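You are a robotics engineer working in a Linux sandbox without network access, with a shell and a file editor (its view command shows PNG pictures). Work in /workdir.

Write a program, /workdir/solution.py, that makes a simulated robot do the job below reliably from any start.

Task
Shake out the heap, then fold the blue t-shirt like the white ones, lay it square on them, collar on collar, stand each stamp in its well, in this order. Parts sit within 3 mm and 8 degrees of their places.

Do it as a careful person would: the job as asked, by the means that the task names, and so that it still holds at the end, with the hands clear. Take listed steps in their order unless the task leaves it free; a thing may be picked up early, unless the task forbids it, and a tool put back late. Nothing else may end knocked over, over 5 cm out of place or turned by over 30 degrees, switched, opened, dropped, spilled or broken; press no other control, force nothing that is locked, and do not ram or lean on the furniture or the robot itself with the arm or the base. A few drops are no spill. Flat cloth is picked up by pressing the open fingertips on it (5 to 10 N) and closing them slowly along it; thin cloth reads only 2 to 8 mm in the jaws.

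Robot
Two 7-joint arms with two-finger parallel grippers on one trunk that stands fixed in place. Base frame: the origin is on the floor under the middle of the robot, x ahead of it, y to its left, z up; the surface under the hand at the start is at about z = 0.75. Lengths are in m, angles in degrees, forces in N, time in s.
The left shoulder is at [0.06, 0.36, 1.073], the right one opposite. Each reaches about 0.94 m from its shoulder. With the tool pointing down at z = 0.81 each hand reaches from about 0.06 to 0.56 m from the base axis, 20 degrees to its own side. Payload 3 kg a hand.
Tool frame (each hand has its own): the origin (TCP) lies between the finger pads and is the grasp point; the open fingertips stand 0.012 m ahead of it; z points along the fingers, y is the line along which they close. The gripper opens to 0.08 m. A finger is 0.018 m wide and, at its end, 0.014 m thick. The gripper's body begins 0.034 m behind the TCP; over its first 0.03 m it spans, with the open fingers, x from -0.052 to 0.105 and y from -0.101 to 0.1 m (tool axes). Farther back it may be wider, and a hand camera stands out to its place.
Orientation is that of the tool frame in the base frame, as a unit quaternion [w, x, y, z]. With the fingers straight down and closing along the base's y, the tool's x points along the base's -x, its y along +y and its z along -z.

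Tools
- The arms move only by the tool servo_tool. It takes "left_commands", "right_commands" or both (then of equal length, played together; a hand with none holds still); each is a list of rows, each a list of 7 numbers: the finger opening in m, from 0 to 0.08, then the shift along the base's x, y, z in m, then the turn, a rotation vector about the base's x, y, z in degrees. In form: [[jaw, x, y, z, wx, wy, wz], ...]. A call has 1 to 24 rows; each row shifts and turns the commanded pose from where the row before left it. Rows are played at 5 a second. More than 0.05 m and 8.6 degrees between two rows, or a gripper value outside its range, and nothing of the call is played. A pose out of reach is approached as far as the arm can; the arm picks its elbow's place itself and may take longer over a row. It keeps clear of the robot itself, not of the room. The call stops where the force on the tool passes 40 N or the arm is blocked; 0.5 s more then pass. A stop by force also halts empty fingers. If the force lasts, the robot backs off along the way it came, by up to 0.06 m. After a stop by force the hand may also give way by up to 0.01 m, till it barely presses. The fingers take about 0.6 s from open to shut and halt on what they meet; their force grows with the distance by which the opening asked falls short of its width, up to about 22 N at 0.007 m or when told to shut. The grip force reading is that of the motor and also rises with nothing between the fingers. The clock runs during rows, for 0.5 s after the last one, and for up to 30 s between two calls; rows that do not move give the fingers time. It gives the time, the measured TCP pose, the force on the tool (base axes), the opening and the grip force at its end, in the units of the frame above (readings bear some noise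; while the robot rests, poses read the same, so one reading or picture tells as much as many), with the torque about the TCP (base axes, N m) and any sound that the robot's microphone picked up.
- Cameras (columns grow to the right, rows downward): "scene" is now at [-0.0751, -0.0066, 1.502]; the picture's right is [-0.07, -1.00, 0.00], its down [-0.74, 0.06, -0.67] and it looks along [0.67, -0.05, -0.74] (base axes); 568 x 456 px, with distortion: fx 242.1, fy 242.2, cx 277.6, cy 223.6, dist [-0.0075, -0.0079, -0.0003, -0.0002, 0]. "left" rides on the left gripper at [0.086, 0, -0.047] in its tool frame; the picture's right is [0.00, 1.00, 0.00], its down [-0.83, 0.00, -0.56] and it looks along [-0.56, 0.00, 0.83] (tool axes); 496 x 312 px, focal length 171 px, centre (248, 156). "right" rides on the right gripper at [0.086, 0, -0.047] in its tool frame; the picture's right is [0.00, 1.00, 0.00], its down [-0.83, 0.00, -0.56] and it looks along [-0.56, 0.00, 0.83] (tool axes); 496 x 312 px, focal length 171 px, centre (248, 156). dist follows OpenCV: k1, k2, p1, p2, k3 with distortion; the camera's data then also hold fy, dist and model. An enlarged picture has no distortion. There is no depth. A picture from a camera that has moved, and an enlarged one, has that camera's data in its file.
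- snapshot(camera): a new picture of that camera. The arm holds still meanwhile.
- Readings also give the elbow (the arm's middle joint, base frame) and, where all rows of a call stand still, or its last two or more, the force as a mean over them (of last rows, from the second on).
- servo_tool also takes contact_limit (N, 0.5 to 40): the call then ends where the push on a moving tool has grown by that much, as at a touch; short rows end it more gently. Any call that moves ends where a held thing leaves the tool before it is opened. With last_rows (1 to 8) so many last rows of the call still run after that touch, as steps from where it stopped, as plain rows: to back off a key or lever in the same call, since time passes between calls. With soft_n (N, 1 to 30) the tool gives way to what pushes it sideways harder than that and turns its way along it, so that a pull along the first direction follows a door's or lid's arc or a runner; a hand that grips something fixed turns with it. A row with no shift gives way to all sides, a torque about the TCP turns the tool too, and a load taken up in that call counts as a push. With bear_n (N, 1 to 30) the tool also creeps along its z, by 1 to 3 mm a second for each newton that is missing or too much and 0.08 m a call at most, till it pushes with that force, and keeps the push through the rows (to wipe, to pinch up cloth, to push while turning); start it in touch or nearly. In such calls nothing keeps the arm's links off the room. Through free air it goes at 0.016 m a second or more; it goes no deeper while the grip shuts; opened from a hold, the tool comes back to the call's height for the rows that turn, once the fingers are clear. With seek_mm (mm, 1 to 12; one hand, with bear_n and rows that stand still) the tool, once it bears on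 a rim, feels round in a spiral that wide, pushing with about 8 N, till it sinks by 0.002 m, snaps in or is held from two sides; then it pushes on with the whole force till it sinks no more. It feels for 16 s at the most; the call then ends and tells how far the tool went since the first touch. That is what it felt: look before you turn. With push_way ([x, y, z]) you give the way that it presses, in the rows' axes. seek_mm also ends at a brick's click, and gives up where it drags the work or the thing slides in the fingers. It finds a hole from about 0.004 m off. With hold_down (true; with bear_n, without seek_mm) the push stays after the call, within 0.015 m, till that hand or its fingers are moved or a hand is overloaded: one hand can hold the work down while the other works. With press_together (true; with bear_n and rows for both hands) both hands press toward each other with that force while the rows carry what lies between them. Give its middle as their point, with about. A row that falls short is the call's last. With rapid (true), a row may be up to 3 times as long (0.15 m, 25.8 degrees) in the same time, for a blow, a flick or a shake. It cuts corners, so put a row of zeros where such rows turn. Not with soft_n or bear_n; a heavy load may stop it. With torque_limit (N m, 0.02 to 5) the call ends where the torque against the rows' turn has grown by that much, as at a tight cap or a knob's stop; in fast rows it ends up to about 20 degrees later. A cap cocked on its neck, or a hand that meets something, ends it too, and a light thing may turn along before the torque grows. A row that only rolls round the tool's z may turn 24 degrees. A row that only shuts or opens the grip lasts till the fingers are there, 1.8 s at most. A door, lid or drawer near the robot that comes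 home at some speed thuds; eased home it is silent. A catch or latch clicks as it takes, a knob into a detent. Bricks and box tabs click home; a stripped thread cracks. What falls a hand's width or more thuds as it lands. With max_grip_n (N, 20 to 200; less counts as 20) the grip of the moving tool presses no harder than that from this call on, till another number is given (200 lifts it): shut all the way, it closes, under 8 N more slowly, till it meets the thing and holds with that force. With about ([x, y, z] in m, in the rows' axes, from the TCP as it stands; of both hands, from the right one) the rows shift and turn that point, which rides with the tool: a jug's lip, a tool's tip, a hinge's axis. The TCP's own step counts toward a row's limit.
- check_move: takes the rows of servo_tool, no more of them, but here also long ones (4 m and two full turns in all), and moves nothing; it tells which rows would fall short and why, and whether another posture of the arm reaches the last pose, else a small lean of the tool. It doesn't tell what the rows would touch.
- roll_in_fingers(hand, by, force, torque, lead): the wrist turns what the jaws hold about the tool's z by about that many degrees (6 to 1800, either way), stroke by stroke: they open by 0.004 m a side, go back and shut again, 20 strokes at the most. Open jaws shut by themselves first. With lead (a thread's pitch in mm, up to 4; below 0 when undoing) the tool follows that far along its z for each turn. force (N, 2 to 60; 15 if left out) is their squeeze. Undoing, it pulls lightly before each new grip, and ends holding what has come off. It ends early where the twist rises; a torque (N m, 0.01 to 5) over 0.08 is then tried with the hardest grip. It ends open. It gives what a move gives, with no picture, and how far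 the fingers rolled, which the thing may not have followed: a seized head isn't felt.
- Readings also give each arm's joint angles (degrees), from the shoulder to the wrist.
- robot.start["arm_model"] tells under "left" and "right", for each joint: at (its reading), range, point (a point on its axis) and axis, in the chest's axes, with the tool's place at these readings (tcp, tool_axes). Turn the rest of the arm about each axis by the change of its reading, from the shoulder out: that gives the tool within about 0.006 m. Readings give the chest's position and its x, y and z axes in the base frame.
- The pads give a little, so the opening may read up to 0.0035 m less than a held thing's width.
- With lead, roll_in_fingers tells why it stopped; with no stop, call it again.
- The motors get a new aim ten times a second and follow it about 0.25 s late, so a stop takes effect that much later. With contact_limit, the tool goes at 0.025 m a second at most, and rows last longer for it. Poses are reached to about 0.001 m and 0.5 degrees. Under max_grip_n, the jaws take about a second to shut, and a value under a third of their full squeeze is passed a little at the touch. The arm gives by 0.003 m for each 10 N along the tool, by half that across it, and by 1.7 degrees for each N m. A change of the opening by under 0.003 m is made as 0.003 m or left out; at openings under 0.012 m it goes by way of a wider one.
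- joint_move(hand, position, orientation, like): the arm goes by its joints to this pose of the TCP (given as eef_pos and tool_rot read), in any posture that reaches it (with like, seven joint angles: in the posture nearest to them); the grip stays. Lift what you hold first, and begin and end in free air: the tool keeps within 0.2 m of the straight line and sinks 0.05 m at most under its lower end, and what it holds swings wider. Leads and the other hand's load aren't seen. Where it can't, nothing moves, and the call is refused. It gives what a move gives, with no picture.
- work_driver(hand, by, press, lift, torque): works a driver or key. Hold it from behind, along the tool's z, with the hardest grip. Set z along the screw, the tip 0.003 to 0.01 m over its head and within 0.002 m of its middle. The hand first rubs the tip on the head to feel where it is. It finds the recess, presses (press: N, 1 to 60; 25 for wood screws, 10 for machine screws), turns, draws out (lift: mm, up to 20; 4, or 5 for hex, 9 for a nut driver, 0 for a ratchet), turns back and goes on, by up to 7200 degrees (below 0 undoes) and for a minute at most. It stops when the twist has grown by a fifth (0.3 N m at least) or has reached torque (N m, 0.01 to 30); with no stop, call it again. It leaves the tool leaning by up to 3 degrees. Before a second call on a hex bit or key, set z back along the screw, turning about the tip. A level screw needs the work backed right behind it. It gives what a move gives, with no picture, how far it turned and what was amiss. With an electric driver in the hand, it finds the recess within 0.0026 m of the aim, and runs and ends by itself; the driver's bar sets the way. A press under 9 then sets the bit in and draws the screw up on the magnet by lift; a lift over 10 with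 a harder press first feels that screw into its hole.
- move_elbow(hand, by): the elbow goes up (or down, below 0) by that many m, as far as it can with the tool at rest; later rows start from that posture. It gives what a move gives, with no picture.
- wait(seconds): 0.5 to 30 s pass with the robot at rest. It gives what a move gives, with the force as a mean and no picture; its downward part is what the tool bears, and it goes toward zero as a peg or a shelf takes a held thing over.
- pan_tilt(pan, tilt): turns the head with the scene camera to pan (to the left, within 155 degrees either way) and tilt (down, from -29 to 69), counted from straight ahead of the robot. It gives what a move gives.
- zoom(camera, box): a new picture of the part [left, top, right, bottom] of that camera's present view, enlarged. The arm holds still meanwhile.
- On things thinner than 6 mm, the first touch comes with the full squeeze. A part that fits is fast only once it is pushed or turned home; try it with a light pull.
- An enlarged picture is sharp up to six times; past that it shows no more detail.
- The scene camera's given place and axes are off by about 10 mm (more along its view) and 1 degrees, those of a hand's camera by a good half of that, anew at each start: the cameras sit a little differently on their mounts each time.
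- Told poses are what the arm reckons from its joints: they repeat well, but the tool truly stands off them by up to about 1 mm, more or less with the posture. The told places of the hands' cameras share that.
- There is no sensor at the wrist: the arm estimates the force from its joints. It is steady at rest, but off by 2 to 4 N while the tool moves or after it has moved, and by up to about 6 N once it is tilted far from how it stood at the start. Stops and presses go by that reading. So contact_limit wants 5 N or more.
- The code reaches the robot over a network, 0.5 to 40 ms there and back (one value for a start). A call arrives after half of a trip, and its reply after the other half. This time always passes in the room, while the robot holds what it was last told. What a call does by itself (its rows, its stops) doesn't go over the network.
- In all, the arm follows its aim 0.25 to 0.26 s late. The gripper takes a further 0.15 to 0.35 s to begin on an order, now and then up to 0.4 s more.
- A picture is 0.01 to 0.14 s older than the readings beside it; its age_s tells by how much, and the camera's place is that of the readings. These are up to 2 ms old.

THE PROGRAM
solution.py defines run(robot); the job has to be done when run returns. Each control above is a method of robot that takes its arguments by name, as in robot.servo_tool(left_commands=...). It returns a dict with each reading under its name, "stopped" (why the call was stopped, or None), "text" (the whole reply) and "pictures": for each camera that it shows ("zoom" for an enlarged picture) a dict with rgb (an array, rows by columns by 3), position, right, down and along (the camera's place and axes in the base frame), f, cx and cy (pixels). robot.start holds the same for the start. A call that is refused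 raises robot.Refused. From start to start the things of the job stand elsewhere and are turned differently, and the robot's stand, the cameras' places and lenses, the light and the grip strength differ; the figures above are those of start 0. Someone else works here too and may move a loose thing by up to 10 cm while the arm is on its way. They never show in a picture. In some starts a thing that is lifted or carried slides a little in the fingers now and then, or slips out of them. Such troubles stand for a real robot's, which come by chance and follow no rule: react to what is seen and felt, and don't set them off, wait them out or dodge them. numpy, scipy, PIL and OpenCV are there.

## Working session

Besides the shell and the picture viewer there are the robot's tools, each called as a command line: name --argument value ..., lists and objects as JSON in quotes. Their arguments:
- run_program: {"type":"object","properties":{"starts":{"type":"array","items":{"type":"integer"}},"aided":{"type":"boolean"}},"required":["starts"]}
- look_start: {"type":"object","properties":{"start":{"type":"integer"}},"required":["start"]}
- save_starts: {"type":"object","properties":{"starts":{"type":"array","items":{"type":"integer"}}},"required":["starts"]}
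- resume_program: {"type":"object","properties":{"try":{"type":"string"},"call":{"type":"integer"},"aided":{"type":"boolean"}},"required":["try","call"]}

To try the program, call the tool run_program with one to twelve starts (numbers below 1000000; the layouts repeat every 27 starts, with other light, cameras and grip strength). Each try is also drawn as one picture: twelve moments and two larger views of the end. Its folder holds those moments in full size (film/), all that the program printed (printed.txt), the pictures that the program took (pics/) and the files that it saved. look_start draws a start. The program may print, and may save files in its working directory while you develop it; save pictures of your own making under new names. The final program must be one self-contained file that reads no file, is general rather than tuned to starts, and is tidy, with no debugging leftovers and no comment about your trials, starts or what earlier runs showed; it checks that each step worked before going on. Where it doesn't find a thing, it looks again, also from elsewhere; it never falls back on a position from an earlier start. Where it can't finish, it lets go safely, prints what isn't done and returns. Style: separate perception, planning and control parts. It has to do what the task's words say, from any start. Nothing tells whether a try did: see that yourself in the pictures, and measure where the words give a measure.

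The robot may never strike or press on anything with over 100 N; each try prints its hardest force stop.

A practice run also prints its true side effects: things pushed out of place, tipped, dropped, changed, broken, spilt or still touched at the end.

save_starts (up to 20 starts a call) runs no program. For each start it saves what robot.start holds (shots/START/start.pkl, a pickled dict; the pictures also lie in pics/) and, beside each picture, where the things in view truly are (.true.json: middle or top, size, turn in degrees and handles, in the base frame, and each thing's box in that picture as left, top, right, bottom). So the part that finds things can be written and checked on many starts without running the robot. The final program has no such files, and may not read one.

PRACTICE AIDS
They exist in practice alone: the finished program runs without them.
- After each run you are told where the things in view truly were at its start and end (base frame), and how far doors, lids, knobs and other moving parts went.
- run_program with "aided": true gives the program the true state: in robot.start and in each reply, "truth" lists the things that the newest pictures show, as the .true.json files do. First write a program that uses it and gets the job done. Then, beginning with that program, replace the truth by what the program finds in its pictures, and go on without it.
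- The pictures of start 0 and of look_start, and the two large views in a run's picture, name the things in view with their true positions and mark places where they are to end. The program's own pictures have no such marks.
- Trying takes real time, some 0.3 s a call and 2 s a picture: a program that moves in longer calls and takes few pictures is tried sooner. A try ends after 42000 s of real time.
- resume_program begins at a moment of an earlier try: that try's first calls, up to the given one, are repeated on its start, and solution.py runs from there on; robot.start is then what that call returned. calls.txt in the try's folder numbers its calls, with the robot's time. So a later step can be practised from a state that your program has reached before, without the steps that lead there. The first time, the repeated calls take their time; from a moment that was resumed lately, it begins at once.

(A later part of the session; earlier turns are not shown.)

```bash
cd /workdir; cat src/e1_arms.py src/e2_survey.py; cat dev/build.sh dev/devhead.py dev/run_stamps.py
```

```text
class Trouble(Exception):
    """A step did not go as planned."""


class Arms:
    """Moves the hands along legs. A leg is a dict with the hands' goal poses and, if wanted,
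    step (m a row), spin (degrees a row) and rows (the least number of rows)."""

    def __init__(self, robot):
        self.robot, self.state = robot, dict(robot.start)
        self.pose = {}
        for hand in HANDS:
            tool = self.tool(hand)
            middle = heading(tool.p - SHOULDER[hand]) + (135 if hand == "left" else -135)
            self.pose[hand] = Pose(tool.p, middle, jaw=min(0.08, self.width(hand))).fitted(tool.p, tool.R)

    def tool(self, hand):
        w, x, y, z = self.state[hand + "_tool_rot"]
        return Body(self.state[hand + "_eef_pos"], Rotation.from_quat([x, y, z, w]).as_matrix())

    def width(self, hand):
        return self.state[hand + "_width"]

    def force(self, hand):
        return np.array(self.state[hand + "_wrist_force"])

    def call(self, name, **arguments):
        try:
            reply = getattr(self.robot, name)(**arguments)
        except self.robot.Refused as refusal:
            raise Trouble(f"the robot refused {name}: {refusal}") from refusal
        self.state.update({key: value for key, value in reply.items() if key != "pictures"})
        return reply

    def commands(self, path):
        rows, before = {hand + "_commands": [] for hand in path[0]}, dict(self.pose)
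        for poses in path:
            for hand, pose in poses.items():
                step = (pose.jaw, *(pose.p - before[hand].p), *turn_vector(pose.R @ before[hand].R.T))
                rows[hand + "_commands"].append([float(value) for value in step])
            before.update(poses)
        return rows

    def can(self, *legs):
        """Whether the robot expects to follow these legs in full."""
        path = sample_legs(self.pose, [{**leg, "step": 0.5, "spin": 60, "rows": 1} for leg in legs])
        try:
            text = self.call("check_move", **self.commands(path[:24]))["text"]
        except Trouble:
            return False
        if "would fall short" in text: LOG("   check:", text[:200])  #D
        return "would fall short" not in text

    def attempt(self, *legs, **options):
        """Plays the legs; False if the robot was stopped or fell short."""
        path = sample_legs(self.pose, legs)
        while path:
            part, path = path[:24], path[24:]
            rows = self.commands(part)
            table = np.concatenate(list(rows.values()))
            if np.linalg.norm(table[:, 1:4], axis=1).max() > 0.0499 or np.linalg.norm(table[:, 4:], axis=1).max() > 8.55:
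                rows["rapid"] = True
            stopped = self.call("servo_tool", **rows, **options)["stopped"]
            self.pose.update(part[-1])
            tools = {hand: self.tool(hand) for hand in part[-1]}
            short = [hand for hand, tool in tools.items() if np.linalg.norm(tool.p - self.pose[hand].p) > 0.014
                     or np.linalg.norm(turn_vector(tool.R @ self.pose[hand].R.T)) > 5]
            if stopped or short:
                LOG("   !!", short, str(stopped)[:110], [(t.p - self.pose[h].p).round(3) for h, t in tools.items()], TEXT(self.state))  #D
                for hand, tool in tools.items():
                    self.pose[hand] = self.pose[hand].fitted(tool.p, tool.R)
                return False
        return True

    def run(self, *legs, **options):
        if not self.attempt(*legs, **options):
            raise Trouble("a hand could not follow its path")

    def travel(self, still=0, **goals):
        """Brings hands to their goals through free air."""
        self.run(*travel_legs(self.pose, goals), *[goals] * still)

    def settle(self, hand, goal):
        """Brings the measured pose to the goal more closely than one move does."""
        for _ in range(2):
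            tool, aim = self.tool(hand), self.pose[hand]
            miss, twist = goal.p - tool.p, goal.R @ tool.R.T
            if np.linalg.norm(miss * [1, 1, 0.3]) > 0.0005 or np.linalg.norm(turn_vector(twist)) > 0.7:
                self.run({hand: aim.fitted(aim.p + miss, twist @ aim.R), "rows": 2})

    def lift_elbows(self):
        for hand in HANDS:
            sag = arm_joints(hand, self.pose[hand])[0][2] - self.state[hand + "_elbow"][2]
            if sag > 0.04:
                self.call("move_elbow", hand=hand, by=float(sag))
                LOG("   elbow", hand, round(sag, 3), STATE(self))  #D

    def let_go(self):
        """Puts down whatever the hands hold, opens them and raises them."""
        for hand in HANDS:
            pose = self.pose[hand]
            if pose.jaw < 0.002 and pose.p[2] > TABLE + 0.07 and self.width(hand) > 0.001:
                self.attempt({hand: pose.but(z=TABLE + 0.12 if pose.p[2] > TABLE + 0.12 else None)})
                self.attempt({hand: self.pose[hand].but(z=TABLE + 0.04)}, contact_limit=6)
        for hand in HANDS:
            opened = self.pose[hand].but(jaw=max(self.pose[hand].jaw, 0.04))
            self.attempt({hand: opened}, {hand: opened.but(z=max(opened.p[2], TRAVEL_HEIGHT))})

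    @contextmanager
    def recovering(self):
        """Frees the hands after a step that went wrong, so that it can be tried again."""
        try:
            yield
        except Trouble as trouble:
            LOG("TROUBLE", trouble)  #D
            self.let_go()

    def park(self, *hands):
        self.travel(**{hand: parking_pose(hand, self.pose[hand]) for hand in hands or HANDS})
        self.lift_elbows()


class Eyes:
    """Takes enlarged pictures of places, with the cameras' measured mounts."""

    def __init__(self, arms):
        self.arms = arms
        self.mounts = {camera: np.zeros(6) for camera in (*HANDS, "scene")}
        self.whole = {camera: View(arms.call("snapshot", camera=camera)["pictures"][camera], camera)
                      for camera in self.mounts}
        self.in_tool = {hand: relative(arms.tool(hand), Body(*self.whole[hand].told)) for hand in HANDS}

    def see(self, camera, point, size):
        """A view of the given size in metres around a point, from where the camera is."""
        whole = self.whole[camera]
        if camera in HANDS:
            place = combined(self.arms.tool(camera), self.in_tool[camera])
            whole.told = (place.p, place.R)
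        whole.remount(self.mounts[camera])
        full = np.array(whole.rgb.shape[1::-1])
        half = full * np.clip(size * whole.scale(point) / full[1], 1 / 6, 1) / 2
        middle = np.clip(whole.pixels(point), half, full - half)
        box = [int(round(value)) for value in (*(middle - half), *(middle + half))]
        picture = self.arms.call("zoom", camera=camera, box=box)["pictures"]["zoom"]
        KEEP(self, camera, picture)  #D
        return View(picture, camera, self.mounts[camera])

    def look(self, hand, point, size, height, side=0.0, az=None, lean=12.0):
        """Brings a hand's camera over a point and takes a view of it."""
        arms, other = self.arms, HANDS[hand == "left"]
        wish = Pose(point, arms.pose[hand].az if az is None else az, lean)
        other_arm = arm_balls(other, arms.pose[other])[0] + [0, 0, 0, 0.05]
        for pose in viewing_poses(hand, point, height, side, wish, 1 if az is None else 3, other_arm)[:30:3]:
            if arms.can(*travel_legs(arms.pose, {hand: pose})):
                arms.travel(still=1, **{hand: pose})
                return self.see(hand, point, size)
        raise Trouble("no view from the hand's camera can be reached")
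class Table:
    """What is where: found by looking, and kept up to date."""

    def __init__(self, arms, eyes):
        self.arms, self.eyes = arms, eyes
        self.holder = self.pile = self.edge = self.board_side = None
        self.stamps, self.seated = {}, set()

    def search(self, spot, hand, near=None):
        """Looks for something: where it was, with the scene camera, then with a hand's camera all over its side."""
        if near is not None and (found := spot(self.eyes.look(hand, near, 0.5, 0.34))) is not None:
            return found
        side = 1 if hand == "left" else -1
        for x, y in ((0.65, 0.2 if side > 0 else -0.5), (0.6, 0.0 if side > 0 else -0.3)):
            if (found := spot(self.eyes.see("scene", np.array([x, y, TABLE]), 0.55))) is not None:
                return found
        for x, y in product((0.6, 0.75, 0.45), (0.2, 0.4, 0.0) if side > 0 else (-0.5, -0.3, -0.7)):
            with suppress(Trouble):
                if (found := spot(self.eyes.look(hand, np.array([x, y, TABLE]), 0.5, 0.34))) is not None:
                    return found
        raise Trouble("the stamp holder was not found" if side > 0 else "the pile of white shirts was not found")

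    def measure_mount(self, hand, marks, body, sight):
        """Views a marked body from several sides and works out how the hand's camera sits; returns the body."""
        level, ahead, sign = body.p[2], heading(body.p - SHOULDER[hand]), 1 if hand == "left" else -1
        for _ in range(3):
            sightings = []
            for az, lean, height, side in ((260, 12, 0.26, -20), (180, -8, 0.2, 28), (95, 0, 0.2, -28), (85, 36, 0.18, 25),
                                           (15, 36, 0.2, -10)):
                view = self.eyes.look(hand, body.p, 0.3, height, sign * side, ahead + sign * az, lean)
                if (seen := sight(view)) is not None:
                    body = seen[0]
                    sightings.append((view, seen[1]))
            if len(sightings) >= 4:
                mount, body, miss = calibrate(on_floor(marks), body, level, sightings)
                LOG("mount", hand, len(sightings), (mount[:3] * 1000).round(1), mount[3:].round(2), body.p.round(4), turn_vector(body.R).round(1), round(miss, 2))  #D
                if miss < 2.5:
                    self.eyes.mounts[hand] = mount
                    return body
        raise Trouble(f"the {hand} camera could not be calibrated")

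    def survey(self):
        def wells(view):
            if (rough := spot_holder(view)) is not None:
                holder, share = fit_holder([view], rough)
                return (holder, view.pixels(holder.world(on_floor(WELLS)))) if share > 0.6 else None

        self.arms.park()
        self.pile = self.measure_mount("right", PRINT, self.search(spot_pile, "right")[0], spot_pile)
        self.pile = Body(at_height(self.pile.p, PILE_TOP), turn(heading(self.pile.R[:, 0]) * UP))
        self.arms.park("right")
        self.holder = self.measure_mount("left", WELLS, self.search(spot_holder, "left"), wells)
        for back in (0.18, 0.26, 0.12):
            view = self.eyes.look("left", at_height(self.holder.p - [back, 0.08, 0], TABLE), 1.0, 0.36, az=160)
            self.edge = find_table_edge(view, self.holder.p[1] + np.linspace(-0.25, 0.1, 30))
            if self.edge is not None:
                self.board_side = find_board_side(view, self.holder)
                LOG("edge", self.edge, "board", self.board_side)  #D
                return
        raise Trouble("the table's edge was not found")

    def check_holder(self):
        """Measures the holder's pose anew and sees which stamps stand in their wells."""
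        for again in range(3):
            if again:
                self.holder = self.search(lambda view: spot_holder(view, self.seated), "left", self.holder.p)
            views = [self.eyes.look("left", self.holder.p, 0.22, 0.21, side) for side in (-18, 18)]
            standing = [well_poses(colour, self.holder, -WELL_DEPTH)[0] for colour in self.seated]
            holder, share = fit_holder(views, self.holder, standing)
            LOG("  holder", holder.p.round(4), turn_vector(holder.R).round(1), round(share, 2))  #D
            if share > 0.55:
                break
        else:
            raise Trouble("the stamp holder could not be measured")
        self.holder = holder
        for colour in sorted(self.seated):
            self.stamps[colour] = well_poses(colour, holder, -WELL_DEPTH)[0]
            stamp, share = refit_stamp(colour, views, self.stamps[colour], holder)
            LOG("    seated?", colour, round(share, 2), ((relative(holder, stamp).p - at_height(WELLS[colour], 0)) * 1000).round(1), round(relative(holder, stamp).tilt))  #D
            if share < 0.6 or not is_seated(colour, stamp, holder):
                self.seated.remove(colour)

    def inspect_stamp(self, colour, near):
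        """The stamp's pose from close views around a place, or None."""
        for az in (None, 20):
            views = [self.eyes.look("left", near, 0.15, 0.19, side, az) for side in (-24, 24)]
            heads = find_knobs(colour, views, near, 0.12)
            if not heads:
                return None
            stamp, share = fit_stamp(colour, views, heads, self.holder)
            LOG("  inspect", colour, stamp.p.round(4), round(stamp.tilt), round(share, 2), TRUE(self.arms, colour, stamp))  #D
            if share > 0.52:
                return stamp
            near = at_height(heads[0], TABLE + 0.025)
        return None

    def overviews(self, middle):
        return [self.eyes.look("left", at_height(middle, TABLE), 0.45, 0.34, side, az=90) for side in (-16, 16)]

    def find_stamp(self, colour, views=None):
        """Looks for a stamp where it was last, then in overviews of ever more of the table."""
        last = self.stamps.get(colour)
        stamp = last and self.inspect_stamp(colour, last.world(HEAD / 2))
        board = np.array([self.edge + 0.16, self.board_side + 0.09, TABLE])
        middles = [last.p] if last else [board]
        middles += [board + [x, y, 0] for x, y in product((0, 0.2), (0, -0.2, 0.2))]
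        while stamp is None and middles:
            middle = middles.pop(0)
            with suppress(Trouble):
                views = views or self.overviews(middle)
                heads = find_knobs(colour, views, middle, 0.32)
                for head in heads[:1] + [head for head in heads if np.linalg.norm(head - heads[0]) > 0.07]:
                    stamp = stamp or self.inspect_stamp(colour, at_height(head, TABLE + 0.025))
            views = None
        if stamp is None:
            self.stamps.pop(colour, None)
            raise Trouble(f"the {colour} stamp was not found")
        self.stamps[colour] = stamp
        return stamp

    def obstacles(self, but=None):
        pile = np.c_[pile_outline(self.pile) - 0.015 * UP, np.full(len(pile_outline(self.pile)), 0.015)]
        return np.vstack([stamp_balls(stamp for colour, stamp in self.stamps.items() if colour != but),
                          holder_balls(self.holder), pile])
#!/bin/bash
# build.sh MAINFILE : development build with logging
cd /workdir; for f in src/[a-e]*.py dev/devhead.py "$@"; do cat $f; echo; echo; done > solution.py; python -c "exec(open('solution.py').read())"
import time,pickle,sys,traceback
T0=time.time(); KEPT=[0]; TRUTH={}; CLOCK=[0]
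def LOG(*a):
    with open('log.txt','a') as f: print(f'{CLOCK[0]:.0f}/{time.time()-T0:.0f}',*a,file=f)
def TEXT(s): return ' '.join(l for l in s.get('text','').split('\n') if not l.startswith(('left_','right_','time','chest','head','stopped')))[:260]
def STATE(A):
    L=A.state; return ' | '.join(f"{h[0]} {np.round(L[h+'_eef_pos'],3).tolist()} w={L[h+'_width']} F={L[h+'_wrist_force']} q={np.round(L[h+'_joint angles']).astype(int).tolist()}" for h in HANDS)
def KEEP(eyes,cam,pic):
    f=sys._getframe(2)
    while f.f_code.co_name in('look','see','<listcomp>','<lambda>','overviews','top_view'): f=f.f_back
    KEPT[0]+=1; st=eyes.arms.state; n=f'p{KEPT[0]:03d}_{f.f_code.co_name}'; CLOCK[0]=st['time_s']
    for t in st.get('truth') or []:
        if t['name']!='folded white t-shirt' or t['centre'][2]>0.77: TRUTH[t['name']]=t
    cv2.imwrite(n+'.png',pic['rgb'][...,::-1])
    pickle.dump(dict(cam=cam,mount=eyes.mounts[cam],pic={k:v for k,v in pic.items() if k!='rgb'},state={k:v for k,v in st.items() if k not in('pictures','text','truth','arm_model')},truth=dict(TRUTH)),open(n+'.pkl','wb'))
NAME={'red':'round stamp','green':'square stamp','orange':'triangular stamp','purple':'hexagonal stamp','yellow':'oval stamp'}
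def TRUE(A,c,b):
    t=TRUTH.get(NAME[c]); return f'p{KEPT[0]} '+(f"true err {((b.world([0,0,.0255])-t['centre'])*1000).round(1)} tilt {t['tilt']}" if t else '')
def run(robot):
    try:
        arms=Arms(robot); eyes=Eyes(arms); table=Table(arms,eyes); table.survey(); W=StampWork(table); W.clear_the_way(); LOG('CLEARED')
        W.seat_all()
        arms.park(); LOG('END',table.seated)
    except Exception: LOG(traceback.format_exc())
```

```bash
cd /workdir; cat src/e3_stamps.py src/d2_stamp_plan.py; sed -n '/def calibrate/,$p' src/c2_stamps.py
```

```text
class StampWork:
    """Stands stamps aside and in their wells, with the left hand."""

    def __init__(self, table):
        self.table, self.arms, self.eyes = table, table.arms, table.eyes

    def take(self, colour, goals):
        """Takes a stamp by its knob and carries it over one of the goals.

        Returns its pose in the hand and the pose that puts it down, or None if it was moved or lost."""
        arms, stamp = self.arms, self.table.stamps[colour]
        obstacles = self.table.obstacles(colour)
        for grasp, put in stamp_moves("left", colour, stamp, goals, obstacles, arms.pose["left"])[:25]:
            over = grasp.but(by=0.04 * (UP if stamp.tilt > 55 else stamp.R[:, 2]))
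            carry = carrying_legs(grasp, put, relative(tool_body(grasp), stamp), obstacles)
            if arms.can(*travel_legs(arms.pose, {"left": over}), {"left": grasp}, *carry, {"left": put}):
                break
        else:
            raise Trouble(f"the {colour} stamp cannot be reached")
        LOG("  take", colour, "grasp", np.round([grasp.az, grasp.lean, grasp.roll]), "put", np.round([put.az, put.lean, put.roll]), put.p.round(3))  #D
        arms.travel(still=1, left=over)
        view = self.eyes.see("left", stamp.world(HEAD / 2), 0.1)
        seen, share = refit_stamp(colour, [view], stamp, self.table.holder)
        LOG("    over", round(share, 2), ((seen.world(HEAD) - stamp.world(HEAD)) * 1000).round(1))  #D
        if share < 0.4 or np.linalg.norm(seen.world(HEAD) - stamp.world(HEAD)) > 0.006:
            return None
        arms.run({"left": grasp, "step": 0.0105}, {"left": grasp})
        held = relative(arms.tool("left"), stamp)
        arms.run({"left": grasp.but(jaw=0)}, *carry, max_grip_n=STAMP_GRIP)
        LOG("    carried", round(carry[0]["left"].p[2], 3), arms.width("left"), arms.state["left_finger_force"])  #D
        return (held, put.but(jaw=0)) if arms.width("left") > 0.008 else None

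    def release(self):
        opened = self.arms.pose["left"].but(jaw=KNOB_JAW)
        self.arms.run({"left": opened, "rows": 2}, {"left": opened.but(z=TRAVEL_HEIGHT), "step": 0.03})
        self.arms.lift_elbows()

    def in_hand(self, colour, held):
        """The held stamp's pose in the hand as its camera sees it, or None if it is not there."""
        tool = self.arms.tool("left")
        stamp = combined(tool, held)
        view = self.eyes.see("left", stamp.world(HEAD / 3), 0.085)
        for slide in (0, 0.004, 0.008):
            start = Body(stamp.p - slide * UP, stamp.R)
            seen, share = refit_stamp(colour, [view], start, self.table.holder, (0.004, 0.002, 0.001, 0.001))
            LOG("    in hand", round(share, 2), ((relative(tool, seen).p - held.p) * 1000).round(2), turn_vector(relative(tool, seen).R @ held.R.T).round(1))  #D
            if share > 0.55:
                return relative(tool, seen)
        return None

    def stand_aside(self, colour):
        """Stands a stamp upright on bare table, away from where the shirt is folded."""
        table = self.table
        middle = np.array([table.edge + 0.2, table.board_side + 0.245])
        views = [self.eyes.look("left", at_height(middle, TABLE), 0.45, 0.34, az=90)]
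        others = table.obstacles(colour)
        spots = [middle + [x, y] for y in (0, 0.025) for x in (0, 0.07, -0.07, 0.14, 0.035, -0.035, 0.21, -0.12)]
        spots += [np.array([table.edge + x, table.board_side + y]) for x in (0.41, 0.45) for y in (0.18, 0.12, 0.06)]
        spots = [spot for spot in spots if is_bare(views, spot, 0.04)
                 and (np.linalg.norm(others[:, :2] - spot, axis=1) - others[:, 3]).min() > 0.04]
        if not spots:
            raise Trouble("there is no free place to stand a stamp")
        goals = [Body(at_height(spot, TABLE + 0.001), turn(angle * UP)) for spot in spots[:2] for angle in range(0, 360, 30)]
        if (taken := self.take(colour, goals)) is not None:
            held, put = taken
            self.arms.attempt({"left": put, "step": 0.005}, contact_limit=7)
            ball = combined(self.arms.tool("left"), held).world(HEAD / 3)
            table.stamps[colour] = Body(at_height(ball, TABLE), np.eye(3))
        self.release()

    def clear_the_way(self):
        """Moves the stamps that the shirt or the hands would brush against."""
        table = self.table
        views = table.overviews([table.edge + 0.16, table.board_side + 0.09])
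        for colour in WELLS:
            with suppress(Trouble):
                table.find_stamp(colour, views)
        for colour in sorted(table.stamps, key=lambda c: table.stamps[c].tilt):
            for _ in range(3):
                if colour not in table.stamps or table.stamps[colour].world(HEAD / 2)[1] > table.board_side + 0.07:
                    break
                with self.arms.recovering():
                    self.stand_aside(colour)
                with suppress(Trouble):
                    table.find_stamp(colour)

    def insert(self, colour):
        """Takes an upright stamp, lines it up with its well by eye and lowers it in."""
        arms, table = self.arms, self.table
        taken = self.take(colour, well_poses(colour, table.holder))
        held = taken and taken[0]
        for nudge in (None, 0, 0, 0.001, -0.001):
            held = held and self.in_hand(colour, held)
            if held is None:
                break
            stamp = combined(arms.tool("left"), held)
            others = [stamp] + [table.stamps[other] for other in table.seated]
            holder, share = fit_holder([self.eyes.see("left", table.holder.p, 0.2)], table.holder, others)
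            LOG("    holder", round(share, 2), ((holder.p - table.holder.p) * 1000).round(2), turn_vector(holder.R @ table.holder.R.T).round(1))  #D
            if share < 0.4:
                break
            goal = max(well_poses(colour, holder, 0.003), key=lambda pose: np.trace(pose.R.T @ stamp.R))
            goal.p += (nudge or 0) * arms.tool("left").R[:, 0]
            arms.settle("left", pose_for(goal, held, arms.pose["left"]))
            if nudge is None:
                continue
            above = arms.pose["left"]
            arms.attempt({"left": above.but(by=-(0.002 + WELL_DEPTH) * holder.R[:, 2]), "step": 0.0018}, contact_limit=6)
            depth = -holder.local(combined(arms.tool("left"), held).p)[2]
            LOG("    depth", round(depth * 1000, 1), arms.force("left"))  #D
            if depth > WELL_DEPTH - 0.003:
                table.seated.add(colour)
                self.release()
                return
            arms.run({"left": above, "rows": 3})
        if arms.width("left") > 0.008 and arms.pose["left"].jaw == 0:
            self.put_back(colour, held or taken[0])
        self.release()

    def put_back(self, colour, held):
        put = pose_for(self.table.stamps[colour], held, self.arms.pose["left"])
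        put = max((put.but(az=put.az + 360 * k) for k in (-1, 0, 1)), key=lambda pose: wrist_room("left", pose))
        self.arms.travel(left=put.but(by=0.02 * UP))
        self.arms.attempt({"left": put, "step": 0.004}, contact_limit=7)

    def seat_all(self):
        """Works on the stamps till each is seen to stand in its well."""
        table, tries = self.table, dict.fromkeys(WELLS, 0)
        self.arms.park("right")
        table.check_holder()
        while waiting := [colour for colour in WELLS if colour not in table.seated and tries[colour] < 7]:
            colour = min(waiting, key=lambda c: (c not in table.stamps, tries[c], c in table.stamps and table.stamps[c].tilt > 55))
            tries[colour] += 1 if colour in table.stamps else 4
            with self.arms.recovering():
                stamp = table.find_stamp(colour)
                if is_seated(colour, stamp, table.holder):
                    table.seated.add(colour)
                elif stamp.tilt > 55:
                    self.stand_aside(colour)
                else:
                    self.insert(colour)
                    table.check_holder()
def holder_balls(holder):
    spots = [[x, y, -0.015] for x in np.linspace(-0.04, 0.04, 5) for y in np.linspace(-0.072, 0.072, 8)]
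    return np.c_[holder.world(spots), np.full(len(spots), 0.017)]


def tool_body(pose):
    return Body(pose.p, pose.R)


def relative(frame, body):
    return Body(frame.local(body.p), frame.R.T @ body.R)


def combined(frame, body):
    return Body(frame.world(body.p), frame.R @ body.R)


def pose_for(goal, held, like):
    """The hand's pose that brings a held thing to its goal."""
    R = goal.R @ held.R.T
    return like.fitted(goal.p - R @ held.p, R)


def well_poses(colour, holder, height=0.0):
    """The stamp's poses over its well, one for each turn at which it fits."""
    return [combined(holder, Body(at_height(WELLS[colour], height), turn(angle * UP)))
            for angle in range(0, 360, SYMMETRY[colour])]


def is_seated(colour, stamp, holder):
    local = relative(holder, stamp)
    return (np.linalg.norm(local.p[:2] - WELLS[colour]) < 0.0025 and local.p[2] < 0.003 - WELL_DEPTH and local.tilt < 6)


def knob_grasps(stamp):
    """Poses of the hand around a stamp's head."""
    head, axis = stamp.world(HEAD), stamp.R[:, 2]
    if stamp.tilt > 55:
        return [Pose(head + 0.0045 * UP, heading(-axis) + az, lean, jaw=KNOB_JAW)
                for az, lean in ((0, 45), (0, 37), (0, 30), (180, -16))]
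    tip = turn(stamp.tilt * unit(np.cross(UP, axis)))
    return [Pose(head, az, jaw=KNOB_JAW).fitted(head, tip @ Pose(head, az, lean).R)
            for az in range(0, 360, 15) for lean in (0, -15, 18)]


def stamp_moves(hand, colour, stamp, goals, obstacles, present):
    """Pairs of poses that take a stamp up and put it down at one of the goals, best first."""
    def windings(pose):
        turned = [pose.but(az=pose.az + 360 * k) for k in (-2, -1, 0, 1)]
        return [(pose_cost(hand, q, obstacles), q) for q in turned if wrist_room(hand, q) > -30]

    moves = []
    for grasp in knob_grasps(stamp):
        held = relative(tool_body(grasp), stamp)
        puts = []
        for goal in goals:
            upright = pose_for(goal, held, grasp)
            put = upright.but(lean=np.clip(upright.lean, -36, 60))
            sole = combined(tool_body(put), held).world(stamp_outline(colour, 0.0))
            put.p[2] -= goal.local(sole)[:, 2].min()
            puts += [(cost + (abs(put.lean - upright.lean) / 15) ** 2, q) for cost, q in windings(put)]
        for cost, first in windings(grasp):
            options = [(cost + more + abs(put.az - first.az) / 300 + abs(first.az - present.az) / 400, first, put)
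                       for more, put in puts]
            moves += sorted(options, key=lambda move: move[0])[:8 if stamp.tilt > 55 else 1]
    return [move[1:] for move in sorted(moves, key=lambda move: move[0]) if move[0] < 25]


def carrying_legs(grasp, put, held, obstacles):
    """Legs that carry a held stamp to just over the pose put, as low as the obstacles allow."""
    for z in np.arange(max(grasp.p[2], put.p[2], TABLE + 0.055) + 0.014, TRAVEL_HEIGHT + 0.03, 0.01):
        first, last = grasp.but(z=z, jaw=0), put.but(z=z, jaw=0)
        path = [poses["left"] for poses in sample_legs({"left": first}, [{"left": last, "step": 0.015, "spin": 15}])]
        balls = [np.vstack([arm_balls("left", pose)[0], stamp_balls([combined(tool_body(pose), held)])]) for pose in path]
        if ball_gap(np.vstack(balls), obstacles) > -0.004:
            break
    return [{"left": pose, "step": 0.03, "spin": 12} for pose in (first, last, put.but(by=0.014 * UP, jaw=0))]
def calibrate(marks, body, height, sightings):
    """The camera's mount and the pose of a body at about the given height that agree with all
    (view, pixels of the body's marks) pairs, and the miss in pixels that is left."""
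    spread = np.array([0.006] * 3 + [0.6] * 3)

    def misses(x):
        moved = body.moved(x[:6])
        return np.concatenate([(view.remount(x[6:]).pixels(moved.world(marks)) - pixels).ravel() for view, pixels in sightings]
                              + [0.3 * x[6:] / spread, [1500 * (moved.p[2] - height)]])

    x = least_squares(misses, np.zeros(12), x_scale=np.tile(spread, 2), loss="soft_l1", f_scale=0.7).x
    return x[6:], body.moved(x[:6]), np.sqrt(np.mean(misses(x) ** 2))
```

```bash
cd /workdir; cat dev/e3.py dev/prim0.py dev/prim1.py dev/e5.py dev/e6.py; cat dev/off.py dev/rect.py dev/strip.py
```

```text
def view_pose(target,dist,az,lean):
    q=Pose([0,0,0],az,lean); R=q.R
    cam=np.array(target)-dist*(R@unit([-0.56,0,0.83]))
    return q.but(p=cam-R@CAMERA_IN_TOOL)
def stance(hand,p,z=None,jaw=0.0,daz=0,minlean=0):
    d=np.array(p[:2])-SHOULDER[hand][:2]; r=np.linalg.norm(d)
    z=p[2] if z is None else z
    lean=max(minlean,np.interp(r,[0.55,0.82],[0,32]))+np.interp(z,[0.85,1.35],[0,np.interp(r,[0.35,0.6],[10,55])])
    return Pose(at_height(p,z),heading(d)+daz+(5 if hand=='left' else -5),lean,0,jaw)
def touch_z(lean): return 0.75+0.012*np.cos(np.radians(lean))+0.008*abs(np.sin(np.radians(lean)))-0.001
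def pinch(D,pts,jaw=0.035,lift=0.08,minlean=0):
    A=D.a; P={h:(p if isinstance(p,Pose) else stance(h,p,0.76,jaw,minlean=minlean)) for h,p in pts.items()}
    P={h:q.but(z=touch_z(q.lean),jaw=jaw) for h,q in P.items()}
    A.run({**{h:A.pose[h].but(z=max(0.9,A.pose[h].p[2])) for h in P},'step':0.1},{**{h:q.but(z=0.9) for h,q in P.items()},'step':0.1})
    A.run({**{h:q.but(by=(0,0,0.02)) for h,q in P.items()}},{**P,'step':0.011},P,{h:q.but(jaw=0) for h,q in P.items()},{**{h:q.but(jaw=0,by=(0,0,lift)) for h,q in P.items()},'step':0.03})
    D.log('pinched')
def release(D,hands,jaw=0.04):
    A=D.a; A.run({h:A.pose[h].but(jaw=jaw) for h in hands},{**{h:A.pose[h].but(jaw=jaw,z=0.93) for h in hands}}); D.log('released')
PARK={'left':Pose([0.42,0.36,1.08],0,10),'right':Pose([0.40,-0.58,1.08],-35,10)}
def park(D,hands): D.a.run({**{h:PARK[h] for h in hands},'step':0.1})
def single_lay(D,hand,a,b,length):
    A=D.a; a=np.array(a); b=np.array(b); q=A.pose[hand]
    top=0.75+length+0.06
    A.run({hand:stance(hand,(q.p[:2]+a)/2,top-0.05),'step':0.1},{hand:stance(hand,a,top+0.06),'step':0.1},{hand:stance(hand,a,top),'step':0.1},{hand:stance(hand,a,top+0.06),'step':0.1},{hand:stance(hand,a,top),'step':0.1})
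    D.log('hang'); K=D.shirt('hang',at_height(a,1.05),0.7)
    z0=top-(K[:,2].min()-0.75)
    A.run({hand:stance(hand,a,z0+0.01),'step':0.06},{hand:stance(hand,a+(b-a)*0.3,z0-0.09),'step':0.06},{hand:stance(hand,b,0.785),'step':0.06}); D.log('laid')
def stretch(D,c,first,last):
    A=D.a
    def pair(w,x=c[0],z=1.25): return {'left':stance('left',[x,c[1]+w/2,z]),'right':stance('right',[x,c[1]-w/2,z])}
    mid=(A.pose['left'].p+A.pose['right'].p)/2
    A.run({**{h:stance(h,mid+unit(A.pose[h].p-mid)*first/2,1.1) for h in HANDS},'step':0.09},{**pair(first),'step':0.08}); D.log('spread')
    D.shirt('spread',at_height(c,1.1),0.6)
    if last>first:
        L,R=A.pose['left'],A.pose['right']; e=(last-first)/2
        A.run({'left':L.but(by=(0,e,0)),'right':R.but(by=(0,-e,0)),'step':0.01},contact_limit=5.5); D.log('taut')
    w=A.measured('left')[0][1]-A.measured('right')[0][1]-(0.015 if last>first else 0)
    A.run(pair(w),*[{**pair(w,c[0]+dx,1.25+dz),'step':0.14} for dx,dz in((0.05,0.05),(-0.03,-0.03),(0.05,0.05),(-0.03,-0.03),(0,0))]); D.log('shaken')
    return w,D.shirt('taut',at_height(c,1.1),0.6)
def pair_lay(D,y,w,path):
    A=D.a
    A.run(*[{'left':stance('left',[x,y+w/2,z],minlean=15),'right':stance('right',[x,y-w/2,z]),'step':st} for x,z,st in path]); D.log('pairlaid')
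def collect(D):
    A=D.a; B=np.array(D.T['stamp board']['centre'])
    D.zoom('sc_board',B,0.36); D.zoom('sc_all',B+[0,-0.35,0],0.8); D.zoom('sc_pile',B+[0,-0.66,0],0.36)
    W=np.array(D.T['folded white t-shirt']['centre']) if 'folded white t-shirt' in D.T else B+[0,-0.66,0.03]
    for k,(az,lean) in enumerate(((180,12),(90,20),(0,26))):
        A.run({'left':view_pose(B+[-0.02,0,0],0.30,az,lean),'right':view_pose(W,0.30,-az,lean),'step':0.1}); D.log('view')
        v=D.snap(f'L{k}','left')
        for n,t in list(D.T.items()):
            if n.endswith('stamp'): D.zoom(f'L{k}_{n[:3]}',t['centre'],0.09,'left',v)
        D.zoom(f'L{k}_holder',D.T['stamp holder']['centre'],0.2 if k==1 else 0.15,'left',v)
        v=D.snap(f'R{k}','right'); D.zoom(f'R{k}_pile',W,0.3,'right',v)
    park(D,HANDS); D.zoom('sc_board',B,0.36); D.zoom('sc_all',B+[0,-0.35,0],0.8); D.zoom('sc_pile',W,0.36)
def run(robot):
    D=Dev(robot); A=D.a; sid=start_id(robot); LOG('start',sid)
    collect(D)
    o=np.array(D.T['stamp board']['centre'][:2])-[0.576,0.126]
    y=o[1]-0.205; edge=0.385+o[0]; C=np.array([edge+0.22,y,0.76]); far=min(edge+0.45,0.80)
    look=lambda tag: D.shirt(tag,C,0.55)
    K=look('heap'); c=np.array(D.T['blue t-shirt']['centre'])
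    def inset(K,i,d=0.014):
        return K[i,:2]+d*unit(np.array(D.T['blue t-shirt']['centre'][:2])-K[i,:2])
    general=sid in (14,9,2,15,16,21)
    if general:
        A.run({'right':stance('right',c,0.92,0.04),'step':0.1})
        q=stance('right',c,0.838,0.04); A.run({'right':q},{'right':q.but(jaw=0)},{'right':q.but(jaw=0,z=0.92)}); D.log('top')
        single_lay(D,'right',[edge+0.1,y],[edge+0.42,y],0.32); release(D,['right']); park(D,['right'])
        K=look('lay1'); i=np.argmin(K[:4,0])
    else: i=2
    pinch(D,{'right':inset(K,i)})
    single_lay(D,'right',[far+0.03,y-0.03],[edge+0.04,y],0.53); release(D,['right']); park(D,['right'])
    K=look('lay2'); j=np.argmax(K[:4,0]) if general else 3
    LOG('corners',i,j)
    pinch(D,{'left':inset(K,i),'right':inset(K,j)})
    hc=[edge+0.10,y]
    w,K=stretch(D,hc,0.42,0.56)
    away=lambda end:[(edge-0.02,1.16,0.08),(edge+0.03,1.03,0.06),(end-0.1,0.83,0.06),(end,0.80,0.04)]
    end=min(edge+0.37,0.83)
    pair_lay(D,y,w,away(end))
    if min(i,j)<2:
        h='left' if i<2 else 'right'; release(D,[h]); park(D,[h]); K=look('diag'); k=5-max(i,j)
        pinch(D,{h:inset(K,k)})
        w,K=stretch(D,hc,0.42,0.56); pair_lay(D,y,w,away(end))
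    release(D,HANDS); park(D,HANDS); K=look('flat1')
    def top(tag):
        A.run({'right':view_pose(C,0.42,0,34),'step':0.1}); v=D.snap(tag,'right'); D.zoom(tag+'z',C,0.5,'right',v); park(D,['right'])
    top('top1')
    if general: return
    hl,hr=sorted(K[:2,:2],key=lambda p:-p[1]); u=unit(hr-hl); n=np.array([-u[1],u[0]])
    pinch(D,{'left':hl+0.02*u+0.015*n,'right':hr-0.02*u+0.015*n},minlean=15)
    w,K=stretch(D,[edge+0.15,y],0.255,0.255)
    if sid in (0,17,22): path=[(min(edge+0.48,0.84),1.17,0.08),(min(edge+0.42,0.80),1.10,0.06),(edge+0.1,0.82,0.06),(edge+0.03,0.78,0.04)]
    else: path=[(edge+0.0,1.2,0.1),(min(edge+0.42,0.80),1.17,0.145),(edge+0.2,0.92,0.145),(edge+0.1,0.82,0.06),(edge+0.03,0.78,0.04)]
    pair_lay(D,y,w,path); release(D,HANDS); park(D,HANDS); K=look('flat2'); top('top2')
def view_pose(target,dist,az,lean):
    q=Pose([0,0,0],az,lean); R=q.R
    cam=np.array(target)-dist*(R@unit([-0.56,0,0.83]))
    return q.but(p=cam-R@CAMERA_IN_TOOL)
def stance(hand,p,z=None,jaw=0.0,daz=0,minlean=0):
    d=np.array(p[:2])-SHOULDER[hand][:2]; r=np.linalg.norm(d)
    z=p[2] if z is None else z
    lean=max(minlean,np.interp(r,[0.55,0.82],[0,32]))+np.interp(z,[0.85,1.35],[0,np.interp(r,[0.35,0.6],[10,55])])
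    return Pose(at_height(p,z),heading(d)+daz+(5 if hand=='left' else -5),lean,0,jaw)
def touch_z(lean): return 0.75+0.012*np.cos(np.radians(lean))+0.008*abs(np.sin(np.radians(lean)))-0.001
def pinch(D,pts,jaw=0.035,lift=0.08,minlean=0):
    A=D.a; P={h:(p if isinstance(p,Pose) else stance(h,p,0.76,jaw,minlean=minlean)) for h,p in pts.items()}
    P={h:q.but(z=touch_z(q.lean),jaw=jaw) for h,q in P.items()}
    A.run({**{h:A.pose[h].but(z=max(0.9,A.pose[h].p[2])) for h in P},'step':0.1},{**{h:q.but(z=0.9) for h,q in P.items()},'step':0.1})
    A.run({**{h:q.but(by=(0,0,0.02)) for h,q in P.items()}},{**P,'step':0.011},P,{h:q.but(jaw=0) for h,q in P.items()},{**{h:q.but(jaw=0,by=(0,0,lift)) for h,q in P.items()},'step':0.03})
    D.log('pinched')
def release(D,hands,jaw=0.04):
    A=D.a; A.run({h:A.pose[h].but(jaw=jaw) for h in hands},{**{h:A.pose[h].but(jaw=jaw,z=0.93) for h in hands}}); D.log('released')
PARK={'left':Pose([0.42,0.36,1.08],0,10),'right':Pose([0.40,-0.58,1.08],-35,10)}
def park(D,hands): D.a.run({**{h:PARK[h] for h in hands},'step':0.1})
def single_lay(D,hand,a,b,length):
    A=D.a; a=np.array(a); b=np.array(b); q=A.pose[hand]
    top=0.75+length+0.06
    A.run({hand:stance(hand,(q.p[:2]+a)/2,top-0.05),'step':0.1},{hand:stance(hand,a,top+0.06),'step':0.1},{hand:stance(hand,a,top),'step':0.1},{hand:stance(hand,a,top+0.06),'step':0.1},{hand:stance(hand,a,top),'step':0.1})
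    D.log('hang'); K=D.shirt('hang',at_height(a,1.05),0.7)
    z0=top-(K[:,2].min()-0.75)
    A.run({hand:stance(hand,a,z0+0.01),'step':0.06},{hand:stance(hand,a+(b-a)*0.3,z0-0.09),'step':0.06},{hand:stance(hand,b,0.785),'step':0.06}); D.log('laid')
def stretch(D,c,first,last):
    A=D.a
    def pair(w,x=c[0],z=1.25): return {'left':stance('left',[x,c[1]+w/2,z]),'right':stance('right',[x,c[1]-w/2,z])}
    mid=(A.pose['left'].p+A.pose['right'].p)/2
    A.run({**{h:stance(h,mid+unit(A.pose[h].p-mid)*first/2,1.1) for h in HANDS},'step':0.09},{**pair(first),'step':0.08}); D.log('spread')
    D.shirt('spread',at_height(c,1.1),0.6)
    if last>first:
        L,R=A.pose['left'],A.pose['right']; e=(last-first)/2
        A.run({'left':L.but(by=(0,e,0)),'right':R.but(by=(0,-e,0)),'step':0.01},contact_limit=5.5); D.log('taut')
    w=A.measured('left')[0][1]-A.measured('right')[0][1]-(0.015 if last>first else 0)
    A.run(pair(w),*[{**pair(w,c[0]+dx,1.25+dz),'step':0.14} for dx,dz in((0.05,0.05),(-0.03,-0.03),(0.05,0.05),(-0.03,-0.03),(0,0))]); D.log('shaken')
    return w,D.shirt('taut',at_height(c,1.1),0.6)
def pair_lay(D,y,w,path):
    A=D.a
    A.run(*[{'left':stance('left',[x,y+w/2,z],minlean=15),'right':stance('right',[x,y-w/2,z]),'step':st} for x,z,st in path]); D.log('pairlaid')
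def path_gap(A,legs):
    now=dict(A.pose); g=9
    for leg in legs:
        for s in np.linspace(0.125,1,8):
            g=min(g,ball_gap(*[arm_balls(h,now[h].toward(leg.get(h,now[h]),s))[0] for h in HANDS]))
        now.update({h:leg[h] for h in HANDS if h in leg})
    return g
def go_legs(A,T):
    opts=[[T]]
    if len(T)==2: opts+=[[{h:T[h]} for h in o] for o in(HANDS,HANDS[::-1])]
    G=[path_gap(A,o) for o in opts]; k=0 if G[0]>min(0.04,max(G)-0.005) else int(np.argmax(G))
    LOG('   go gaps',np.round(G,3),k)
    return [{**l,'step':0.1} for l in opts[k]]
def carry(D,tag,paths,closing,slack=30,jaw=0.035,thick=0.002,step=0.035,mid=None,rel=0.03):
    A=D.a; paths={h:[np.array(p,float) for p in v] for h,v in paths.items()}
    S,c=grasp_stances({h:[v[0],v[len(v)//2],v[-1]] for h,v in paths.items()},closing,A.pose,slack)
    LOG(tag,'stances',{h:(q.az,q.lean) for h,q in S.items()},c)
    S={h:q.but(z=touch_z(q.lean)+thick,jaw=jaw) for h,q in S.items()}
    A.run(*go_legs(A,{h:q.but(z=0.87) for h,q in S.items()}))
    A.run({h:q.but(by=(0,0,0.015)) for h,q in S.items()},{**S,'step':0.006}); D.log(tag+' down')
    n=len(list(paths.values())[0]); legs=[{h:q.but(jaw=0) for h,q in S.items()}]+[{**{h:S[h].but(p=paths[h][i],jaw=0) for h in S},'step':step} for i in range(1,n)]
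    A.run(*legs[:n//2+1]); D.log(tag+' mid'); D.shirt(tag+'_mid',D.C,0.55)
    A.run(*legs[n//2+1:]); 
    A.run({h:A.pose[h].but(jaw=rel) for h in S},{h:A.pose[h].but(jaw=rel,z=0.88) for h in S}); D.log(tag+' done')
def top(D,tag,C=None):
    A=D.a; C=D.C if C is None else C
    A.run(*go_legs(A,{'left':A.pose['left'].but(p=[0.45,D.C[1]+0.36,0.95]),'right':view_pose(C-[0.02,0,0],0.40,0,34)}))
    v=D.snap(tag,'right'); D.zoom(tag+'z',C,0.5,'right',v)
    t=D.T['blue t-shirt']; LOG('   truth',tag,{k:t[k] for k in('own_corners','neck','lies_open','top_z')})
    return np.array(t['own_corners']+[t['neck']])
def arc(a,b,z1,h=1.0,n=6,z0=0.763):
    a,b=np.array(a[:2]),np.array(b[:2]); r=np.linalg.norm(b-a)/2
    return [at_height(a+(b-a)*(1-np.cos(t))/2,z0+(z1-z0)*t/np.pi+h*r*np.sin(t)) for t in np.linspace(0,np.pi,n+1)]
def frame(K):
    hem=K[:2,:2].mean(0); d=unit(K[4,:2]-hem); return hem,d,np.array([-d[1],d[0]])
def run(robot):
    D=Dev(robot); A=D.a; D.log('resumed'); D.C=np.array([0.63,-0.11,0.76])
    carry(D,'unflop',{h:arc([0.675,-0.108+s*0.115],[0.825,-0.108+s*0.115],0.772,0.8) for h,s in zip(HANDS,(1,-1))},{'left':67,'right':113},jaw=0.028,thick=0.005)
    K=top(D,'flat'); o,d,l=frame(K); F=0.092
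    for s in(1,-1):
        u=lambda p:(p[:2]-o)@l*s
        hem=max(K[:2,:2],key=u)+0.016*d-0.014*s*l; sl=max(K[2:4,:2],key=u)-0.022*s*l
        m=lambda p:p-2*(u(p)-F)*s*l
        carry(D,f'side{s}',{'left':arc(hem,m(hem),0.775),'right':arc(sl,m(sl),0.78,0.9)},{'left':90+heading(d),'right':90+heading(d)},45)
        K=top(D,f'side{s}')
    o=o+d*((K[:2,:2].mean(0)-o)@d); L=(K[4,:2]-o)@d+0.015; fv=L-0.222; LOG('length',L)
    carry(D,'hem',{h:arc(o+0.018*d+s*0.072*l,o+(2*fv-0.025)*d+s*0.072*l,0.785,0.7,8) for h,s in zip(HANDS,(1,-1))},{h:heading(d) for h in HANDS},30,jaw=0.045,thick=0.004,step=0.045)
    K=top(D,'packet')
    P=D.T['folded white t-shirt']; psi=wrap(P['yaw']+90); c=np.array(P['centre'][:2]); e=direction(psi); H='right'
    q=Pose(at_height(o+(fv+0.016)*d,0.765),heading(d)-90,0,0,0.05)
    A.run({H:q.but(z=0.87),'step':0.1}); A.run({H:q.but(by=(0,0,0.02))},{H:q,'step':0.007}); D.log('edge down')
    q=q.but(jaw=0); up=q.but(by=(*(0.17*d),0),z=1.04)
    A.run({H:q},{H:q.but(by=(*(0.03*d),0.08)),'step':0.03},{H:q.but(by=(*(0.12*d),0.19)),'step':0.04},{H:up,'step':0.04}); D.log('hang'); D.shirt('hang',up.p-[0,0,0.1],0.35)
    a=up.but(p=at_height(c+e*0.15,1.04),az=psi-270)
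    A.run({H:a,'spin':8.4}); D.log('turned'); D.shirt('turned',a.p-[0,0,0.1],0.35)
    A.run({H:a.but(z=1.0)},{H:a.but(p=at_height(c+e*0.08,0.975)),'step':0.03},{H:a.but(p=at_height(c,0.915)),'step':0.03}); D.shirt('drape',at_height(c,0.85),0.35)
    b=a.but(p=at_height(c-e*0.098,0.812))
    A.run({H:b,'step':0.03}); D.log('set'); A.run({H:b.but(jaw=0.05)},{H:b.but(jaw=0.05,z=0.92)})
    A.run({H:view_pose(at_height(c,0.8),0.3,b.az,20),'step':0.1}); v=D.snap('pile','right'); D.zoom('pilez',at_height(c,0.8),0.32,'right',v)
    A.run({H:A.pose[H].but(p=[0.4,-0.62,1.08]),'step':0.1}); D.shirt('end',at_height(c,0.8),0.35); D.log('end')
def run(robot):
    D=Dev(robot); A=D.a; D.log('resumed'); D.C=np.array([0.72,-0.11,0.76]); H='right'
    o=np.array([0.467,-0.11]); d=np.array([1.0,0])
    A.run({'left':A.pose['left'].but(p=[0.42,0.36,1.08]),'step':0.1})
    carry(D,'hem',{H:arc([0.485,-0.11],[0.84,-0.11],0.80,0.75,8)},{H:90},5,jaw=0.07,thick=0.004,step=0.045,rel=0.06)
    A.run({'right':view_pose(np.array([0.74,-0.11,0.76]),0.30,0,34),'step':0.1}); v=D.snap('packet','right'); v=D.zoom('packetz',[0.77,-0.11,0.76],0.36,'right',v)
    rgb=v['rgb'].astype(int); m=ndimage.binary_opening(rgb[...,2]-rgb[...,0]>15,iterations=2); r,cc=np.nonzero(m)
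    ray=np.outer((cc-v['cx'])/v['f'],v['right'])+np.outer((r-v['cy'])/v['f'],v['down'])+v['along']; Pt=v['position']+ray*((0.76-v['position'][2])/ray[:,2])[:,None]
    x0=np.percentile(Pt[abs(Pt[:,1]+0.11)<0.02,0],0.5); yy=Pt[abs(Pt[:,0]-x0-0.04)<0.015,1]; y0=(yy.min()+yy.max())/2; LOG('edge',x0,y0,np.ptp(yy),Pt[:,0].max())
    P=D.T['folded white t-shirt']; psi=wrap(P['yaw']+90); c=np.array(P['centre'][:2]); e=direction(psi)
    q=Pose([x0+0.016,y0,0.765],-90,0,0,0.05)
    A.run({H:q.but(z=0.87),'step':0.1}); A.run({H:q.but(by=(0,0,0.02))},{H:q,'step':0.007}); D.log('edge down')
    q=q.but(jaw=0); up=q.but(by=(*(0.12*d),0),z=1.04)
    A.run({H:q},{H:q.but(by=(*(0.02*d),0.08)),'step':0.03},{H:q.but(by=(*(0.09*d),0.19)),'step':0.04},{H:up,'step':0.04}); D.log('hang'); D.shirt('hang',up.p-[0,0,0.1],0.35)
    a=up.but(p=at_height(c+e*0.15,1.04),az=psi-270)
    A.run({H:a,'spin':8.4}); D.log('turned'); D.shirt('turned',a.p-[0,0,0.1],0.35)
    A.run({H:a.but(z=1.0)},{H:a.but(p=at_height(c+e*0.08,0.975)),'step':0.03},{H:a.but(p=at_height(c,0.915)),'step':0.03}); D.shirt('drape',at_height(c,0.85),0.35)
    b=a.but(p=at_height(c-e*0.098,0.812))
    A.run({H:b,'step':0.03}); D.log('set'); A.run({H:b.but(jaw=0.05)},{H:b.but(jaw=0.05,z=0.92)})
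    A.run({H:view_pose(at_height(c,0.8),0.3,b.az,20),'step':0.1}); v=D.snap('pile','right'); D.zoom('pilez',at_height(c,0.8),0.32,'right',v)
    A.run({H:A.pose[H].but(p=[0.4,-0.62,1.08]),'step':0.1}); D.shirt('end',at_height(c,0.8),0.35); D.log('end')
import pickle,glob,sys,os,re
os.chdir('/workdir')
for f in sorted(glob.glob('src/[a-d]*.py')): exec(compile(open(f).read(),f,'exec'))
RUNS=[f'runs/005_start{i}' for i in (14,9,2,15,16,21,0,17,22,7,10,23)]
def load(run,tag,k=0):
    f=sorted(glob.glob(f'{run}/p[0-9][0-9][0-9]_{tag}.png'))[k]; return loadf(f)
def loadf(f):
    d=pickle.load(open(f[:-4]+'.pkl','rb')); v=View({**d['pic'],'rgb':cv2.imread(f)[...,::-1].copy()},d['cam']); v.truth=d.get('truth'); v.state=d.get('state'); v.file=f
    if 'mount' in d: v.remount(d['mount'])
    return v
np.set_printoptions(precision=4,suppress=True,linewidth=200)
NAME={'red':'round stamp','green':'square stamp','orange':'triangular stamp','purple':'hexagonal stamp','yellow':'oval stamp'}
def draw(v,P,crop=None,size=200):
    im=v.rgb[...,::-1].copy(); px=v.pixels(P)
    if crop is not None:
        c=v.pixels(crop[0]); h=crop[1]*v.scale(crop[0])/2; k=size/2/h; Mx=np.array([[k,0,size/2-k*c[0]],[0,k,size/2-k*c[1]]]); im=cv2.warpAffine(im,Mx,(size,size),flags=cv2.INTER_CUBIC); px=px*k+Mx[:,2]
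    for p in px: cv2.circle(im,tuple(np.round(p*8).astype(int).clip(-30000,30000).tolist()),6,(255,255,0),-1,cv2.LINE_AA,3)
    return im
def sheet(ims,cols,out='v/a.png'):
    ims=list(ims)+[ims[0]*0]*(-len(ims)%cols); cv2.imwrite(out,np.vstack([np.hstack(ims[i:i+cols]) for i in range(0,len(ims),cols)]))
import sys,pickle,numpy as np,cv2
# usage: rect.py out cols file.png...  top view on plane z=.756 (x up, y left), grid 5 cm, truth marks
def rect(f,z=0.756,X=(0.3,0.85),Y=(0.2,-0.6),s=900):
    d=pickle.load(open(f[:-4]+'.pkl','rb')); c=d['pic']; im=cv2.imread(f)
    xs=X[1]-np.arange(int((X[1]-X[0])*s))/s; ys=Y[0]-np.arange(int((Y[0]-Y[1])*s))/s
    P=np.stack(np.broadcast_arrays(xs[:,None],ys[None],z),-1)-c['position']; zz=P@c['along']
    o=cv2.remap(im,(c['cx']+c['f']*(P@c['right'])/zz).astype('f'),(c['cy']+c['f']*(P@c['down'])/zz).astype('f'),cv2.INTER_CUBIC)
    px=lambda p:(int((Y[0]-p[1])*s),int((X[1]-p[0])*s))
    for x in np.arange(0.3,1.01,0.05):
        for y in np.arange(-0.8,0.41,0.05): cv2.circle(o,px((x,y)),1,(0,0,0),-1)
        cv2.putText(o,f'{x:.2f}',px((x,Y[0])),0,0.35,(0,0,255))
    for y in np.arange(-0.8,0.41,0.1): cv2.putText(o,f'{y:.1f}',px((X[0]+0.005,y)),0,0.35,(0,0,255))
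    t=d['truth'].get('blue t-shirt')
    if t:
        for p in t['own_corners']+[t['neck']]: cv2.drawMarker(o,px(p),(255,0,255),0,8)
    return o
if __name__=='__main__':
    ims=[rect(f) for f in sys.argv[3:]]; n=int(sys.argv[2]); ims+=[ims[0]*0]*(-len(ims)%n)
    cv2.imwrite(sys.argv[1],np.vstack([np.hstack(ims[i:i+n]) for i in range(0,len(ims),n)]))
import sys,glob,re
from PIL import Image, ImageDraw
# usage: strip.py out width regex run_dirs...   one row per run
out,w,pat=sys.argv[1],int(sys.argv[2]),re.compile(sys.argv[3]); rows=[[f for f in sorted(glob.glob(d+'/p[0-9]*.png')) if pat.search(f.split('/')[-1])] for d in sys.argv[4:]]
h=max(int(w*Image.open(f).height/Image.open(f).width) for r in rows for f in r); M=Image.new('RGB',(w*max(map(len,rows)),h*len(rows)))
for j,r in enumerate(rows):
    for i,f in enumerate(r):
        im=Image.open(f).convert('RGB'); im=im.resize((w,int(w*im.height/im.width)),Image.LANCZOS); p=f.split('/')
        ImageDraw.Draw(im).text((2,2),p[-2].split('start')[-1]+' '+p[-1][1:-4],fill=(255,0,0)); M.paste(im,(i*w,j*h))
M.save(out)
```

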